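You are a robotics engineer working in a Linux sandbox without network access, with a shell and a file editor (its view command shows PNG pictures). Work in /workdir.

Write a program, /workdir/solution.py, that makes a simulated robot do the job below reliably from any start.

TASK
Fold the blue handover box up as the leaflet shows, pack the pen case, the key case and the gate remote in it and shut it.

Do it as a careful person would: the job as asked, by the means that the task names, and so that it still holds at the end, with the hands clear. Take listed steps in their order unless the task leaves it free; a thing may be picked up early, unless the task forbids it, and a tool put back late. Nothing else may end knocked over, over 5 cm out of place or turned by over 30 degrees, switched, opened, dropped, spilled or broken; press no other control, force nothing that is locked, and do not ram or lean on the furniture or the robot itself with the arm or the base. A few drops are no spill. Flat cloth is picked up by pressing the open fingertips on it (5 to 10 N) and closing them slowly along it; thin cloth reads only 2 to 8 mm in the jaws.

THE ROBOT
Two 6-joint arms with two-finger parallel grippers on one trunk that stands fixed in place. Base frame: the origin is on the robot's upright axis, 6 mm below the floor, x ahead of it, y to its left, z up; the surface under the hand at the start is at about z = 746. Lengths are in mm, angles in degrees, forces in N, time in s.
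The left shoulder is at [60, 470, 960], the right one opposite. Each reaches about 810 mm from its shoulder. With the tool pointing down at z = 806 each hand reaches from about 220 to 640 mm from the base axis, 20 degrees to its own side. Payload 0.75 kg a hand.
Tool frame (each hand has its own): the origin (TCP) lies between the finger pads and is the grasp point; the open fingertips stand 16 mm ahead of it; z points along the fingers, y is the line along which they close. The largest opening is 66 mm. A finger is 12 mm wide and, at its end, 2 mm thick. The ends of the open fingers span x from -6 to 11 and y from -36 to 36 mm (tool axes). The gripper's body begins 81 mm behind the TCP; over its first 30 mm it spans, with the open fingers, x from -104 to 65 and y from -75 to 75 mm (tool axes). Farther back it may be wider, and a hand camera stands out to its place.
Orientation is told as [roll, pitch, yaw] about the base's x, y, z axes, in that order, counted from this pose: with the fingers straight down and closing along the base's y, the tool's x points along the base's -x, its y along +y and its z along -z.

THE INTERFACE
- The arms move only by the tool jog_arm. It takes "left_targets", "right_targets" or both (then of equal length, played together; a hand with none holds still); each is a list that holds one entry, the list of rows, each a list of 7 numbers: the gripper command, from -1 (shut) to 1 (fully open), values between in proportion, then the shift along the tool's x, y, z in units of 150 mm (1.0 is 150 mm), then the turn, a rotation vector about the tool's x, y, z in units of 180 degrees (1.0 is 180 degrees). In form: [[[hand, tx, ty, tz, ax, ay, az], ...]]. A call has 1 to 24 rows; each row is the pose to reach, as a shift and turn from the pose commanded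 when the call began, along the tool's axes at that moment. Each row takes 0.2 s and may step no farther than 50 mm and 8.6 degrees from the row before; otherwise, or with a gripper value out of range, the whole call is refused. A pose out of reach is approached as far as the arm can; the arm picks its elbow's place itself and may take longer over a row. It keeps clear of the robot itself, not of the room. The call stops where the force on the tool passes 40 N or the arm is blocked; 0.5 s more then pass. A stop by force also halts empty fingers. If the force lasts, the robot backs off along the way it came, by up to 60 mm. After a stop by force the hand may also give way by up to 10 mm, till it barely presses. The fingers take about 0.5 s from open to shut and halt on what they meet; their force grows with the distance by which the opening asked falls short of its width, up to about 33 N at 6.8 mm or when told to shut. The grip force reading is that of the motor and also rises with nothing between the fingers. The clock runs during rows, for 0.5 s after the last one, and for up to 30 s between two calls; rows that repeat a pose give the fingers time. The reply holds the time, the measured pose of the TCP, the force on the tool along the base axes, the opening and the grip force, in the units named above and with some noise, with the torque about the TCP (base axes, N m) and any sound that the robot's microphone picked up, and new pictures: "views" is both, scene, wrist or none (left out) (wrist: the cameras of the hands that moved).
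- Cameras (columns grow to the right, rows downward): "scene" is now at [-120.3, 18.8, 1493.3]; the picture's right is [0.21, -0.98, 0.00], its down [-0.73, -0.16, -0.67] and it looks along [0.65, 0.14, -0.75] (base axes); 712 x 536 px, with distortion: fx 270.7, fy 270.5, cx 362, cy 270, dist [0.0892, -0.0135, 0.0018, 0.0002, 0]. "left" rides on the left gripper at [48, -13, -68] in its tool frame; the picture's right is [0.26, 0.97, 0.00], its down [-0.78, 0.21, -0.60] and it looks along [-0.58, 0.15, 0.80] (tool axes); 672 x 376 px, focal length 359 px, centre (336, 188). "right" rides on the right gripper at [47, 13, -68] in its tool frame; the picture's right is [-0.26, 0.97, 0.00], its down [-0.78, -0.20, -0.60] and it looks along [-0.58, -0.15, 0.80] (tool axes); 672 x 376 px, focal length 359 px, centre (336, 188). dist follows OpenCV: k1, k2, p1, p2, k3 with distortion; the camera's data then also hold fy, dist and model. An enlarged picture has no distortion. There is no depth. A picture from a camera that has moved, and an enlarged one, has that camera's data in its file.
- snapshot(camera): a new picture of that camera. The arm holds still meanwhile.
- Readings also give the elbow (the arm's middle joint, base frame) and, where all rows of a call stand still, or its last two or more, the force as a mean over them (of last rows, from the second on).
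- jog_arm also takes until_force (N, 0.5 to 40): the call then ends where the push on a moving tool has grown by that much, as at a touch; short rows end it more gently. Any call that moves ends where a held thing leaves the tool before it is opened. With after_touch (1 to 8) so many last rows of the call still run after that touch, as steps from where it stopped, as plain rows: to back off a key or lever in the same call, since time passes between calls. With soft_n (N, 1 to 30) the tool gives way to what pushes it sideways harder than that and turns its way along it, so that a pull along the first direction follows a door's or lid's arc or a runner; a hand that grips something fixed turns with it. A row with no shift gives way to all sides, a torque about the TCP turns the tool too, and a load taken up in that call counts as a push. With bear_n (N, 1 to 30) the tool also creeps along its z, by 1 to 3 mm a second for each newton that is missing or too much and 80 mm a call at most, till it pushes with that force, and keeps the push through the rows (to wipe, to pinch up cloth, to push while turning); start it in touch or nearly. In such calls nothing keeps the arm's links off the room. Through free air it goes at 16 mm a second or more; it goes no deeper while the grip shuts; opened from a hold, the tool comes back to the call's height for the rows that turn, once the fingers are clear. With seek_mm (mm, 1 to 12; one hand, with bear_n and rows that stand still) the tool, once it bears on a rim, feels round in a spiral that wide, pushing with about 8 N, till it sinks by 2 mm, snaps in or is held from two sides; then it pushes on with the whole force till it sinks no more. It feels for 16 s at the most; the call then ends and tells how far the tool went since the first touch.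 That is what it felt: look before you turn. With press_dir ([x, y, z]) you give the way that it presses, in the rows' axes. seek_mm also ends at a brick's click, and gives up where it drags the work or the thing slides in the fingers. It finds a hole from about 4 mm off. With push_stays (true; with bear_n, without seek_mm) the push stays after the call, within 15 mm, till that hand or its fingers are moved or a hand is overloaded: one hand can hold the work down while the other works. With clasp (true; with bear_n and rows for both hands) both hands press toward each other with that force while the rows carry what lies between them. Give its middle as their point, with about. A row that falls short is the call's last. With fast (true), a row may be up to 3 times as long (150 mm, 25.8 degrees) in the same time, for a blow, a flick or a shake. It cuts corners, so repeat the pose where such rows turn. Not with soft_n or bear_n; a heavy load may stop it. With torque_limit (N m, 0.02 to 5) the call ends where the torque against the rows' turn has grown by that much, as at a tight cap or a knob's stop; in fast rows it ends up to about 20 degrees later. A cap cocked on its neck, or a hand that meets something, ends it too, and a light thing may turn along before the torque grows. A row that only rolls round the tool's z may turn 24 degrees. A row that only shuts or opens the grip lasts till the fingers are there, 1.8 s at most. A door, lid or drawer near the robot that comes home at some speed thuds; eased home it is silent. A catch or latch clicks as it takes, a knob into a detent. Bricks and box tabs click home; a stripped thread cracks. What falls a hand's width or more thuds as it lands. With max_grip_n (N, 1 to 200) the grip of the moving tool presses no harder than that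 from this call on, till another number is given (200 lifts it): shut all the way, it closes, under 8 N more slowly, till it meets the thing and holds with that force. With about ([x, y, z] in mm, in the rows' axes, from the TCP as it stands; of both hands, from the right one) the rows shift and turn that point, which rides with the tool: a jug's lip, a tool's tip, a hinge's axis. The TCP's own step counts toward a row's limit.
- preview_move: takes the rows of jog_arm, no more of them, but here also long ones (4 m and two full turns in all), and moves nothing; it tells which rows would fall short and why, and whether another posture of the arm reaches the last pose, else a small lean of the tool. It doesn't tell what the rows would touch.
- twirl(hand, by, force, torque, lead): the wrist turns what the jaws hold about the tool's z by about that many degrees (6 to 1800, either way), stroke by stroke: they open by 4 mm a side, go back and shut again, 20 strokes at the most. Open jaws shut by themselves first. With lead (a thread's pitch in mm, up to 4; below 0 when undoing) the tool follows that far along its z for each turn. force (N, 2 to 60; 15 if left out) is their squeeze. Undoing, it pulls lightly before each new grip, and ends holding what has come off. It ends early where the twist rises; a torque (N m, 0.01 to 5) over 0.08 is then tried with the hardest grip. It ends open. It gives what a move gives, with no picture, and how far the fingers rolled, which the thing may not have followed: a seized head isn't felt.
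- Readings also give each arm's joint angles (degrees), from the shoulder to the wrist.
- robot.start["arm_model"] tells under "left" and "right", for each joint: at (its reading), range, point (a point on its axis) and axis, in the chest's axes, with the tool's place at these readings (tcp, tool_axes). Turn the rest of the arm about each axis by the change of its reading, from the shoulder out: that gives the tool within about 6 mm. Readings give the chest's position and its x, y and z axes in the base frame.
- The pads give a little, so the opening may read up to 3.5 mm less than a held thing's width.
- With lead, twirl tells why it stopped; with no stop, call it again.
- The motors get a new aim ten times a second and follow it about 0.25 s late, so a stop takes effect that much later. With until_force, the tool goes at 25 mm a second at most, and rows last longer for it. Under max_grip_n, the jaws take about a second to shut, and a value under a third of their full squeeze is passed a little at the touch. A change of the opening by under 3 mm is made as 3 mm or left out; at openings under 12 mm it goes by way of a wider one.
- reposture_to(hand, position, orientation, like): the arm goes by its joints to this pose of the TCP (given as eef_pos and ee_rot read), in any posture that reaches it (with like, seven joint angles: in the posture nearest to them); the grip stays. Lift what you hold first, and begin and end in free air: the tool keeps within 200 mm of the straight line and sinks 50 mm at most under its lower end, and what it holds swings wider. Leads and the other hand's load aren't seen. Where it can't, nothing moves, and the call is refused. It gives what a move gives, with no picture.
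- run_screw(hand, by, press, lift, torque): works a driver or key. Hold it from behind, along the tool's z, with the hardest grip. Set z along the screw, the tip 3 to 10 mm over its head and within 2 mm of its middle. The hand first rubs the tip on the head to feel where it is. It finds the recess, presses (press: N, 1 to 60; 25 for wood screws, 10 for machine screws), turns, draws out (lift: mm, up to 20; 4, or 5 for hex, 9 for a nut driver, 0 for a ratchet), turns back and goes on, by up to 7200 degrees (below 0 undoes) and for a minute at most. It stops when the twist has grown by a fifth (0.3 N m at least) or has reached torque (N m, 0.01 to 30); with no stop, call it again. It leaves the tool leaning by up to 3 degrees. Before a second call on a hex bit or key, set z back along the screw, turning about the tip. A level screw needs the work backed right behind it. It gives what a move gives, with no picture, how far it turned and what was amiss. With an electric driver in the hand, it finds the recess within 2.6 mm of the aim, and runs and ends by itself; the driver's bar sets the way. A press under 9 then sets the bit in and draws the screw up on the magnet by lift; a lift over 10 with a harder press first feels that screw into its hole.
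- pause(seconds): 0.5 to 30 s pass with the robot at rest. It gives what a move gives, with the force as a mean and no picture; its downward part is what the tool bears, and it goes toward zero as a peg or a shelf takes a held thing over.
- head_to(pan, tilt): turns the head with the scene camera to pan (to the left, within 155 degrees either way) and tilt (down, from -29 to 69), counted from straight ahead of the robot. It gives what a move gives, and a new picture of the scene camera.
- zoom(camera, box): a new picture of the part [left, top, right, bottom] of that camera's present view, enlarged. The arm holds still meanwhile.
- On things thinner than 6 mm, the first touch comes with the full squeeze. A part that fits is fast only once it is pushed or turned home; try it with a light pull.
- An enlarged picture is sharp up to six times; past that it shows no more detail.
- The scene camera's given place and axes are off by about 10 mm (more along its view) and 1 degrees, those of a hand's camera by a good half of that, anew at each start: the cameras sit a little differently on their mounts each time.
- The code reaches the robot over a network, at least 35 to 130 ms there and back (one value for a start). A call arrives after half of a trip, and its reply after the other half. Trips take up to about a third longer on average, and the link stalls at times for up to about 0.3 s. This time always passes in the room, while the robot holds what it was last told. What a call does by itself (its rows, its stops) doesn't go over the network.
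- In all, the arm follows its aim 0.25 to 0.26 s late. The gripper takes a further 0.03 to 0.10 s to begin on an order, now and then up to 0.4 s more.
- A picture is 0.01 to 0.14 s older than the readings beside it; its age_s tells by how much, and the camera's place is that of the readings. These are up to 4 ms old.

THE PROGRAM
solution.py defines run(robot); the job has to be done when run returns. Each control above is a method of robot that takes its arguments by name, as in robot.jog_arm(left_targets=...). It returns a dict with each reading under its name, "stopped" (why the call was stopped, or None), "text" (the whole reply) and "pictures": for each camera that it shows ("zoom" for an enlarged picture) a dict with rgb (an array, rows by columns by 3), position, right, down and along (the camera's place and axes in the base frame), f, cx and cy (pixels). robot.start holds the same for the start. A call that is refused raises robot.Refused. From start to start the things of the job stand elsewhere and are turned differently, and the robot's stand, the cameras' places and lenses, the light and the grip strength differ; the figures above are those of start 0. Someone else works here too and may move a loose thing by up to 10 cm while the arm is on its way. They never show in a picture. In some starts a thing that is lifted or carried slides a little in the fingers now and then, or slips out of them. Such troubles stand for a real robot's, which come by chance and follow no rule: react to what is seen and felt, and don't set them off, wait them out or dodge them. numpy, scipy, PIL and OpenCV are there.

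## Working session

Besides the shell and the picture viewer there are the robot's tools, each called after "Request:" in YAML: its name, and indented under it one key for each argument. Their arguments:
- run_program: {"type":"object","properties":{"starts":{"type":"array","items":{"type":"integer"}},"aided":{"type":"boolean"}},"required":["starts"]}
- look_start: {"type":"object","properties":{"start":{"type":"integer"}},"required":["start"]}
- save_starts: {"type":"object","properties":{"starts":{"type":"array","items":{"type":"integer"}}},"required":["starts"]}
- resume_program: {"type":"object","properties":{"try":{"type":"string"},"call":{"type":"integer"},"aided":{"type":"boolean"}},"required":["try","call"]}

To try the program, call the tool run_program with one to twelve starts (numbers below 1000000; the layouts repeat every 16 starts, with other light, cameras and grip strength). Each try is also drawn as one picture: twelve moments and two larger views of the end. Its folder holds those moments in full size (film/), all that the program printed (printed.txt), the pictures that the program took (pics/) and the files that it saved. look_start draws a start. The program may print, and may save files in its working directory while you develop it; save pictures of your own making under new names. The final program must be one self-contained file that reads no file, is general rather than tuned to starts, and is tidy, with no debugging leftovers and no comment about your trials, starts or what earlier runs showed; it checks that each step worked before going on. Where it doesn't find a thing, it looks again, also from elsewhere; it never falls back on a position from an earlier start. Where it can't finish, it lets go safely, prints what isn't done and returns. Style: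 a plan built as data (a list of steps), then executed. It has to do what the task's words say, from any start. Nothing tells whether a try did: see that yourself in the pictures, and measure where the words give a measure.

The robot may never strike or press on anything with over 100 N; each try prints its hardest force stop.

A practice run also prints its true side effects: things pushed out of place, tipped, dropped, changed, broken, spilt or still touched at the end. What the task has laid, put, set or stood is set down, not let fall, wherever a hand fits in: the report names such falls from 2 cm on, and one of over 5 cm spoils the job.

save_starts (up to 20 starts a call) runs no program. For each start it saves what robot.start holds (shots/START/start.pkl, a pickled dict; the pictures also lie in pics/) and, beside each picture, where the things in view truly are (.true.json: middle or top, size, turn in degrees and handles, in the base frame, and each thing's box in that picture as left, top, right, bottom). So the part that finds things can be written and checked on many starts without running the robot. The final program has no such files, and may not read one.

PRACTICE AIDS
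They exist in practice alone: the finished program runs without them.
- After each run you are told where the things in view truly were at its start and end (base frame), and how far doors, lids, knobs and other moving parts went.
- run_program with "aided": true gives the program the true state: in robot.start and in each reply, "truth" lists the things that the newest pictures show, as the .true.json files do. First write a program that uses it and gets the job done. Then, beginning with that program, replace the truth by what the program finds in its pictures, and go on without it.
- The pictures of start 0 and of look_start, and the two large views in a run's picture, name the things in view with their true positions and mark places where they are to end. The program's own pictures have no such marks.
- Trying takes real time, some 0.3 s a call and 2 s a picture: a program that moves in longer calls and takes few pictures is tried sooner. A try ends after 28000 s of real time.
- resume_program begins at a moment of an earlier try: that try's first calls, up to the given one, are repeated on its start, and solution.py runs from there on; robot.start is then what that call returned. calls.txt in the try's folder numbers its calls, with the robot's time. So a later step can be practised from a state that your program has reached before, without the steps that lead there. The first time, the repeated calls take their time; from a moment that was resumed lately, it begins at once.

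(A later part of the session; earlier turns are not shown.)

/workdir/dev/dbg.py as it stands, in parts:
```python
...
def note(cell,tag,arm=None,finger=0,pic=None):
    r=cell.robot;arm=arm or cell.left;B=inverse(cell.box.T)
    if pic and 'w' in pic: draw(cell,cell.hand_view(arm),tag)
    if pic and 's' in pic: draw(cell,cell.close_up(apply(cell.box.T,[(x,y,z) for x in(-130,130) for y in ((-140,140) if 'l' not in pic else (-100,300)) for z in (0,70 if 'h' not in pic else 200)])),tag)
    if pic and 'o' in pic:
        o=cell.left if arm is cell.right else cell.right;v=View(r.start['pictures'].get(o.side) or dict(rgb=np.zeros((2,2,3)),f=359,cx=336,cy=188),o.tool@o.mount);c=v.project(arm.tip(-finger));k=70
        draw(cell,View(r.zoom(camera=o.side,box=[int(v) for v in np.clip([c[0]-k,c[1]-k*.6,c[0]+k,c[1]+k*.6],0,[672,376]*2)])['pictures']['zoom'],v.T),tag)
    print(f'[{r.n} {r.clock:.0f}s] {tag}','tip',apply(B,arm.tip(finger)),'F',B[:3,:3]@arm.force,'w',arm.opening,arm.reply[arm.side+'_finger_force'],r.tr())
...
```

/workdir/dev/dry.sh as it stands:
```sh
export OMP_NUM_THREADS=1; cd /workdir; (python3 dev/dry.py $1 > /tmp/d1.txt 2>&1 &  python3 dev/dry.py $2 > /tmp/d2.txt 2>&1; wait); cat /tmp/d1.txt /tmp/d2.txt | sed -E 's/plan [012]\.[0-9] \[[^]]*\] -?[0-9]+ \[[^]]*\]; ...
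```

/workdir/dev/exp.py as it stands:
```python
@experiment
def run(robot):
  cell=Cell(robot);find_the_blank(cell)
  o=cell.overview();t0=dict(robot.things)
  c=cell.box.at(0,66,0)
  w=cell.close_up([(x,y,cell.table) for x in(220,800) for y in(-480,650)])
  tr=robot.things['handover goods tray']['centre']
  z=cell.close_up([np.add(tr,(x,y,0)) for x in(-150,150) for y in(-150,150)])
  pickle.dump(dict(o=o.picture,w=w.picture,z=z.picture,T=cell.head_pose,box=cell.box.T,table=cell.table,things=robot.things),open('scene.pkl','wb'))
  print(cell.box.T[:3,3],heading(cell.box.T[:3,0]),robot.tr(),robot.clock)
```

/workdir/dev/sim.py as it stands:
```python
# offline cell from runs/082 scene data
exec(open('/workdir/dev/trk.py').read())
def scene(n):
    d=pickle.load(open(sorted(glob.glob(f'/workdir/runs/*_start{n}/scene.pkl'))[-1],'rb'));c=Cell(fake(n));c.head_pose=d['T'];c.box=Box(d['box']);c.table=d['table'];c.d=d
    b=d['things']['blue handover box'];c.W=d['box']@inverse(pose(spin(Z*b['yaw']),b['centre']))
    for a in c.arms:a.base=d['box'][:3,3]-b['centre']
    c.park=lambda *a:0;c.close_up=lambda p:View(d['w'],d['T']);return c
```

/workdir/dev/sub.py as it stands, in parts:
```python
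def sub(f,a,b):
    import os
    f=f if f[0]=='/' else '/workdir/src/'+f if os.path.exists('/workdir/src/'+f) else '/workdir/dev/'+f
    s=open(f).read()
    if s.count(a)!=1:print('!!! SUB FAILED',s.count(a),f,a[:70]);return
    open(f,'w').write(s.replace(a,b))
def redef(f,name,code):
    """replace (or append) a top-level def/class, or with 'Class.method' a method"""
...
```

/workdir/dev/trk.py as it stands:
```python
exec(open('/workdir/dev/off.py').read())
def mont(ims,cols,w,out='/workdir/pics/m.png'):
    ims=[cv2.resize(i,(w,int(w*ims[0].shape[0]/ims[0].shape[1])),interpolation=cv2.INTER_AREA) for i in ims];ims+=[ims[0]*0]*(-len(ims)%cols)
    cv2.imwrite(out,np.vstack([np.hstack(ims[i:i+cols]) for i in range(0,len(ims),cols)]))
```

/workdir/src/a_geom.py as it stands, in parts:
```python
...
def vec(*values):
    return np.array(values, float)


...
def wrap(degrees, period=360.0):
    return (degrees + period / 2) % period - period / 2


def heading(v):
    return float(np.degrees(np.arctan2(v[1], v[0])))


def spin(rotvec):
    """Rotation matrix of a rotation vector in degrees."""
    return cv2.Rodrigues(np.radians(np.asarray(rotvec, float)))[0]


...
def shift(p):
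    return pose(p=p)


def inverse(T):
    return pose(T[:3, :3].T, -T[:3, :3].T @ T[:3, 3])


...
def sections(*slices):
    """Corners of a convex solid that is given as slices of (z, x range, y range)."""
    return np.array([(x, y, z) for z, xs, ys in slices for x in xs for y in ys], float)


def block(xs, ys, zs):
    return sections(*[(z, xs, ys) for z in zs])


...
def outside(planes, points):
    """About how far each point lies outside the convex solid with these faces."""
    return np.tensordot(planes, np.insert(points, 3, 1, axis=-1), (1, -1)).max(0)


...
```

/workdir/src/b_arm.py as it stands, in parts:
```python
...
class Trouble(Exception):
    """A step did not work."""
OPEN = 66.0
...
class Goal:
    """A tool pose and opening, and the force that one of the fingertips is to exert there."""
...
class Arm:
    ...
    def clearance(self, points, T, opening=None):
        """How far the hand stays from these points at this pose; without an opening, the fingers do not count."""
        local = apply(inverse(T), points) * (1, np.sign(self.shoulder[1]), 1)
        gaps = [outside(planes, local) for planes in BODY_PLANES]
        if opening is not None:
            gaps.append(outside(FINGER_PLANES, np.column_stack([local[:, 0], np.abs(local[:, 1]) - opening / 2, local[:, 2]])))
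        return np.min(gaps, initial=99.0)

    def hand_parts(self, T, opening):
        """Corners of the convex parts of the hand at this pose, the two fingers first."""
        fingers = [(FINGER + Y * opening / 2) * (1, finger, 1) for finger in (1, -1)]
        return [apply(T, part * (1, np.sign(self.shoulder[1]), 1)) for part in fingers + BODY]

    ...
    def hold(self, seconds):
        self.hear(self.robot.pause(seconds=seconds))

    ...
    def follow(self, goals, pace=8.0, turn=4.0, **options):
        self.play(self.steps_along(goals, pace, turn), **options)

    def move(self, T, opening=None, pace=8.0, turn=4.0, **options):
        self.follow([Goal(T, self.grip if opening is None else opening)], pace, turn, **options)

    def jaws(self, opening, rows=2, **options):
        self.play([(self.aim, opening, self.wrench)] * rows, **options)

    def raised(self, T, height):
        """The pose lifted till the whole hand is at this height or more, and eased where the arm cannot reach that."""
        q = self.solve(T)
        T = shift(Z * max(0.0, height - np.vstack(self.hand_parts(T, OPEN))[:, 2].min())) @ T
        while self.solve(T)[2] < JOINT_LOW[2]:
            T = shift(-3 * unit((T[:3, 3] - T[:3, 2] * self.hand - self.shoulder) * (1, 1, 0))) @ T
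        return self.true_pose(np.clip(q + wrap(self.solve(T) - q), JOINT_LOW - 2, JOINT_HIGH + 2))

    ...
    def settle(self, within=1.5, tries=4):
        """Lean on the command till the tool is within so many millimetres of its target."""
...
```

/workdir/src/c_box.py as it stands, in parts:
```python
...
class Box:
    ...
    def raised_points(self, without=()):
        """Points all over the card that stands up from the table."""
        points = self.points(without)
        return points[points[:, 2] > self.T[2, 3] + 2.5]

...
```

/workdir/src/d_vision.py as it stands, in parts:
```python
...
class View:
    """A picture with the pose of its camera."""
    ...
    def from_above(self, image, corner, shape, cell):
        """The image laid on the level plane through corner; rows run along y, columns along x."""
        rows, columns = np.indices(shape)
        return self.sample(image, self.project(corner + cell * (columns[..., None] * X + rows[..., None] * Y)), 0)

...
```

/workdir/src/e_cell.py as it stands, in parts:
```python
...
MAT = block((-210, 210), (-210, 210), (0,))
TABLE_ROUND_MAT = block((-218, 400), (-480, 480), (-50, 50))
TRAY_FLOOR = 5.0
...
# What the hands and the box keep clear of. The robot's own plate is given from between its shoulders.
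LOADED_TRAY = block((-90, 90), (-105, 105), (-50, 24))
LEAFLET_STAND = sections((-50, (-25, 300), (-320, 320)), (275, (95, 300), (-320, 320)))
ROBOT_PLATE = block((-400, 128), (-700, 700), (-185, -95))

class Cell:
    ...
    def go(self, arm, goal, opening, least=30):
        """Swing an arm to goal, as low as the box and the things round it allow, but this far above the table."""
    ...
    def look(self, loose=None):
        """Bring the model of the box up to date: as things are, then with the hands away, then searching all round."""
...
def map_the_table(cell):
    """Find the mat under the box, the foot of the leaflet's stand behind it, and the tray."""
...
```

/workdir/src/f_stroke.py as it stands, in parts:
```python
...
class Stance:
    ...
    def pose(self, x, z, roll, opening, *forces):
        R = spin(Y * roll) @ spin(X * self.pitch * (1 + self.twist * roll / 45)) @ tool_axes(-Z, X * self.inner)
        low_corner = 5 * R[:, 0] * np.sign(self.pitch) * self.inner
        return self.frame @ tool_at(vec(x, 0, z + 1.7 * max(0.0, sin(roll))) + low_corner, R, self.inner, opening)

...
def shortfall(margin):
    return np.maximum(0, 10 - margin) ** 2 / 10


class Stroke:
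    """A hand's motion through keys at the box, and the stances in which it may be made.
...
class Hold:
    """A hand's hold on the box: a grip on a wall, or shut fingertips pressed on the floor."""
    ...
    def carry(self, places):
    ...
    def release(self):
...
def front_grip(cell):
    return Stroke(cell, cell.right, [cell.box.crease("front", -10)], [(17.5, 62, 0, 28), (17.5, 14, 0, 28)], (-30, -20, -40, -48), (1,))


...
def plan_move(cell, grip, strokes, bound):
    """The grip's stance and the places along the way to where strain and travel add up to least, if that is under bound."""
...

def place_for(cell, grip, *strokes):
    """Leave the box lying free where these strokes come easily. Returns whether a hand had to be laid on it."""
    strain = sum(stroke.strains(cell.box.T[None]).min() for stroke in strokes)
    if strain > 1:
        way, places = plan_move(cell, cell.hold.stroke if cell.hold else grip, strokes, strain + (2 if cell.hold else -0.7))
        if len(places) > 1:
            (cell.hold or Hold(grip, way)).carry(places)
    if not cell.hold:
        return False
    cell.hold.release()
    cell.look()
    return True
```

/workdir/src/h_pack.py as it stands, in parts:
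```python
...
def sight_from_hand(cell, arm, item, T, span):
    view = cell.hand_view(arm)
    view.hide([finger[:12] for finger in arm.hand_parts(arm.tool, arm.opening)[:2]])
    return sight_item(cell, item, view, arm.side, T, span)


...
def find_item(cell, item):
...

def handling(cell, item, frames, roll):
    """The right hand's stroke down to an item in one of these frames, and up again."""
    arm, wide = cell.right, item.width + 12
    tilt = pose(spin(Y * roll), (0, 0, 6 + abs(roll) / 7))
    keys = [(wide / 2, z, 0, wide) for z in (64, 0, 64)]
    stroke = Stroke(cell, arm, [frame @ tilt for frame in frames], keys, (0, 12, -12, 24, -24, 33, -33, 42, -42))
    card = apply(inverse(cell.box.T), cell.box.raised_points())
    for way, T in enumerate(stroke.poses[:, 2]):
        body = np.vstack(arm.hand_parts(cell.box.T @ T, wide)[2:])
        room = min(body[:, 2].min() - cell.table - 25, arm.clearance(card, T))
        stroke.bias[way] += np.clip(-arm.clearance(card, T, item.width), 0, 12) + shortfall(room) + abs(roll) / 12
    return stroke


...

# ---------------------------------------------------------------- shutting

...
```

```bash
cd /workdir && cat > /tmp/t4.py <<'E'
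exec(open('/workdir/dev/sim.py').read())
ims=[]
for n in (6,5,1,10):
    c=scene(n);map_the_table(c);v=View(c.d['w'],c.head_pose)
    corner=vec(100,-450,c.table);im=v.from_above(v.rgb,corner,(550,400),2).astype(np.uint8)[...,::-1].copy()
    r,k=np.indices((550,400));P=corner+2*(k[...,None]*X+r[...,None]*Y)
    for pl,z,col in((c.table_top,0,(0,255,0)),(c.obstacles['tray'],0,(0,0,255)),(c.obstacles['stand'],0,(0,0,255)),(c.obstacles['plate'],80,(0,255,255))):
        im[np.abs(outside(pl,P+Z*z))<1.5]=col
    ims.append(np.ascontiguousarray(im.transpose(1,0,2)[::-1,::-1]))
mont(ims,2,550)
E
rm -f pics/m.png; python3 /tmp/t4.py
```

```text
map 0.22 [498.1 260.1] 0 0.6 [405.1 -96.9] 93
stand 166.2136850030219 5
map 0.33 [419.4 254.9] -2 0.58 [341.4 -96.1] 93
stand 205.1701519611681 -2
map 0.3 [582.3 193.8] -36 0.56 [324.3 -82.2] 48
stand 212.0 0
map 0.36 [506.  215.3] 16 0.53 [ 530.  -135.7] 108
stand 187.96868182338622 -3
```

View /workdir/pics/m.png

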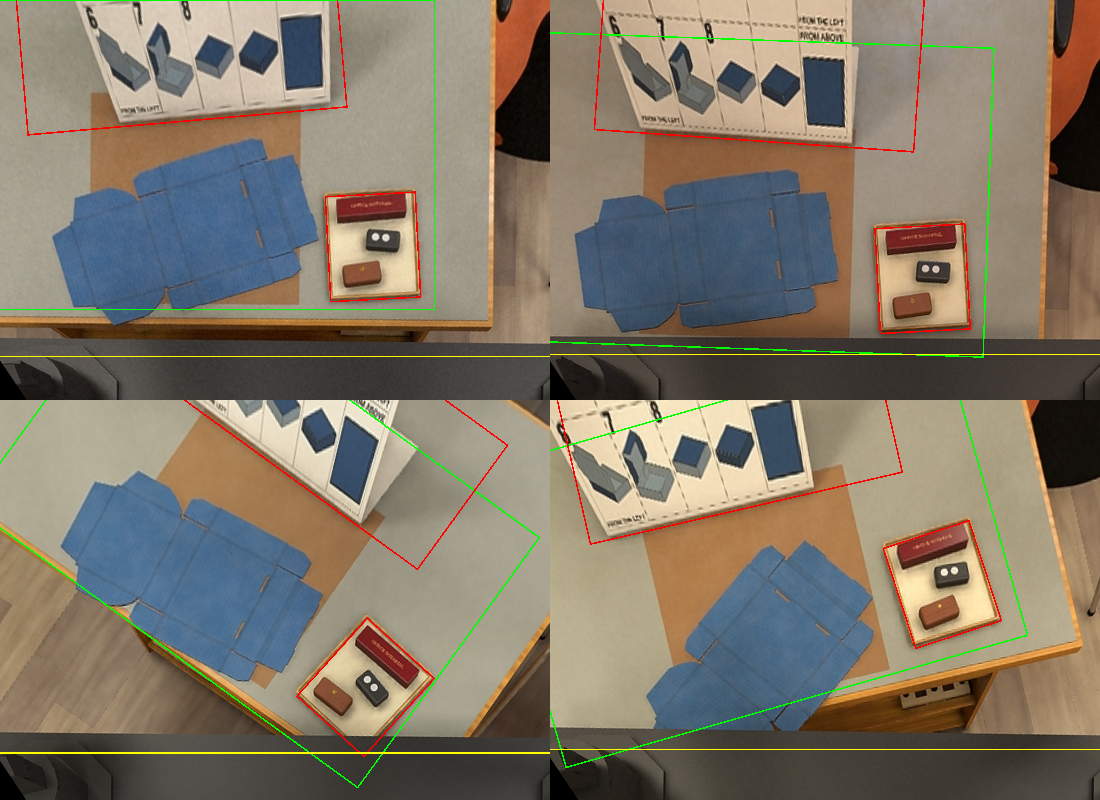

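```bash
cd /workdir && python3 - <<'E'
s=open('/workdir/src/h_pack.py').read()
a=s.index('def handling(');b=s.index('# ---------------------------------------------------------------- shutting')
s=s[:a]+'''def handling(cell, arm, item, frame, roll, pitch, inner):
    """Stroke down to an item that lies in this frame, and up again."""
    wide = item.width + 12
    tilted = frame @ pose(spin(Y * roll), (0, 0, 6 + abs(roll) / 7))
    stroke = Stroke(cell, arm, [tilted], [(wide / 2, z, 0, wide) for z in (64, 0, 64)], (pitch,), (inner,))
    card, T = cell.box.raised_points(), cell.box.T @ stroke.poses[0, 2]
    room = min(np.vstack(arm.hand_parts(T, wide)[2:])[:, 2].min() - cell.table - 25, arm.clearance(card, T))
    stroke.bias += 3 * max(0, -arm.clearance(card, T, item.width)) + shortfall(room) + abs(roll) / 12 + abs(pitch) / 80
    return stroke


class Transfer:
    """The ways in which either hand can take an item, by its long sides, from a pose to its spot in the box."""

    def __init__(self, cell, item, T):
        self.cell, self.item, self.T, self.ways = cell, item, T, []
        for arm, *lean in itertools.product(cell.arms, (0, 11, -11, 20, -20), (0, 14, -14, 27, -27, 40, -40), (1, -1)):
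            strain = handling(cell, arm, item, inverse(cell.box.T) @ T, *lean).strains(cell.box.T[None]).min()
            for spot in (item.spot, item.spot @ pose(spin(Z * 180))) if strain < 12 else ():
                putting = handling(cell, arm, item, spot, *lean)
                putting.bias += strain
                if putting.bias < 15:
                    self.ways.append((putting, spot))
        if not self.ways:
            raise Trouble(f"the {item.name} lies out of reach")

    def strains(self, places):
        return np.hstack([putting.strains(places) for putting, _ in self.ways])

    def check_held(self, arm):
        if abs(arm.opening - self.item.width) > 8:
            raise Trouble(f"the {self.item.name} is not in the hand")

    def pick(self, arm, grip):
        cell, item = self.cell, self.item
        cell.go(arm, arm.raised(self.T @ grip @ shift((35, 0, -70)), cell.table + 70), OPEN)
        T = sight_from_hand(cell, arm, item, self.T, 15)
        if T is None:
            raise Trouble(f"the {item.name} was moved")
        arm.move(shift(Z * 28) @ T @ grip, item.width + 16)
        arm.settle()
        arm.move(T @ grip, pace=5)
        arm.settle(2, 2)
        arm.jaws(0, 6, max_grip_n=22)
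        note(cell, 'picked', arm)  #DEV
        arm.move(shift(Z * 15) @ T @ grip)
        self.check_held(arm)

    def put(self, arm, down):
        self.cell.go(arm, shift(Z * 60) @ down, 0, 66)
        arm.settle()
        self.check_held(arm)
        arm.follow([Goal(shift(Z * 8) @ down, 0), Goal(shift(Z * 3) @ down, 0), Goal(down, 0), Goal(down, 0, -3 * Z)])
        note(self.cell, 'put', arm)  #DEV
        arm.follow([Goal(down, 0)] + [Goal(down, self.item.width + 10)] * 3)
        arm.move(shift(Z * 60) @ down)

    def make(self):
        putting, spot = self.ways[self.strains(self.cell.box.T[None]).argmin()]
        print('  transfer', putting.stances[0].pitch, putting.stances[0].inner, self.strains(self.cell.box.T[None]).min().round(1), putting.arm.side, round(np.degrees(np.arcsin(putting.stances[0].frame[2, 0]))))  #DEV
        self.pick(putting.arm, inverse(spot) @ putting.poses[0, 2])
        self.put(putting.arm, self.cell.box.T @ putting.poses[0, 2])


def pack(cell, *items):
    for item in items:
        for _ in range(6):
            T = find_item(cell, item)
            miss = inverse(cell.box.T @ item.spot) @ T
            if np.abs(miss[:2, 3]).max() < 9 and abs(wrap(heading(miss[:, 0]), 180)) < 9:
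                break
            transfer = Transfer(cell, item, T)
            if not place_for(cell, front_grip(cell), transfer, bearable=3):
                transfer.make()
        else:
            raise Trouble(f"the {item.name} does not lie in its place")


'''+s[b:]
open('/workdir/src/h_pack.py','w').write(s)
E
bash dev/ed.sh <<'E'
redef('f_stroke.py','place_for','''def place_for(cell, grip, *strokes, bearable=1.0):
    """Leave the box lying free where these strokes come easily. Returns whether a hand had to be laid on it."""
    strain = sum(stroke.strains(cell.box.T[None]).min() for stroke in strokes)
    if strain > bearable:
        way, places = plan_move(cell, cell.hold.stroke if cell.hold else grip, strokes, strain - bearable * (not cell.hold))
        if len(places) > 1:
            (cell.hold or Hold(grip, way)).carry(places)
    if not cell.hold:
        return False
    cell.hold.release()
    cell.look()
    return True
''')
sub('e_cell.py','block((-218, 400)','block((-232, 400)')
sub('e_cell.py','LOADED_TRAY = block((-90, 90), (-105, 105), (-50, 24))','LOADED_TRAY = sections((-50, (-90, 90), (-105, 105)), (10, (-90, 90), (-105, 105)), (25, (-80, 80), (-80, 80)))')
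sub('e_cell.py','block((-400, 128), (-700, 700), (-185, -95))','block((-400, 122), (-700, 700), (-185, -110))')
E
sed -i 's/transfer -?\[0-9\]+ -?1 \[01\]\\.\[0-9\]\*/transfer -?[0-9]+ -?1 [012]\\.[0-9]* right 0/' dev/dry.sh; bash dev/dry.sh "0 1 5" "6 8 10"
```

```text
##### 0 [459. 181.] -7 tray [ 466. -174.]
15 fold_wing 1s ROOM left 0; 
calls 370 clock 1180
##### 1 [517. 209.] -28 tray [324. -82.]
11 lock_front 3s ROOM right 0; ROOM right -8; ROOM right -2; ROOM right 3; ROOM right -7; ROOM right 1
18 pack 2s transfer -14 -1 7.6 left 20
19 pack 1s transfer 0 -1 0.3 left 0
20 pack 2s transfer 0 -1 3.1 left -11
calls 354 clock 1136
##### 5 [399. 270.] 8 tray [341. -96.]
11 lock_front 3s plan 3.2 [369. 165.] 38 [0.3, 0.4, 0.2, 0.9]
18 pack 1s transfer -27 -1 2.9 left 11
19 pack 1s transfer -14 1 0.4 left 0
20 pack 1s transfer 40 -1 1.9 left 0
calls 358 clock 1145
##### 6 [448. 215.] 17 tray [405. -97.]
11 lock_front 3s plan 11.4 [388. 185.] 27 [0.3, 0.0, 7.1, 3.1]; stroke right -33 1 0 7.1; stroke right -42 1 0.65 3.1
14 raise_back 1s plan 4.3 [388. 140.] 17 [0.5, 0.0]; stroke right -48 1 0 6.6
18 pack 2s transfer -27 -1 7.8 left 20
19 pack 1s transfer -14 1 0.4 left 0
20 pack 2s transfer 40 -1 5.4 left 0
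calls 350 clock 1119
##### 8 [453. 254.] -169 tray [ 536. -169.]
10 raise_front 2s plan 3.5 [408. 164.] 31 [0.0, 0.3]
15 fold_wing 1s ROOM left -3; 
18 pack 2s plan 3.6 [423.  59.] 51 [0.0, 2.9]; transfer 27 1 2.9 right 11
calls 378 clock 1210
##### 10 [416. 190.] 50 tray [ 530. -136.]
18 pack 3s plan 13.4 [431.  40.] 20 [0.0, 12.9]; transfer -14 1 12.9 right 20
calls 353 clock 1136
```

```bash
cd /workdir && ls && wc -l src/*.py && cat dev/mk.sh
```

```text
__pycache__
dev
pics
runs
shots
solution.py
src
src_ctx7
src_ctx8
start0
  132 src/a_geom.py
  323 src/b_arm.py
  151 src/c_box.py
  271 src/d_vision.py
  214 src/e_cell.py
  248 src/f_stroke.py
  295 src/g_fold.py
  210 src/h_pack.py
   69 src/i_run.py
 1913 total
#!/bin/bash
# dev/mk.sh < experiment  : solution.py = src + dbg + experiment
cd /workdir; cat > dev/exp.py; cat src/*.py dev/dbg.py dev/exp.py > solution.py; python3 -m py_compile solution.py
```

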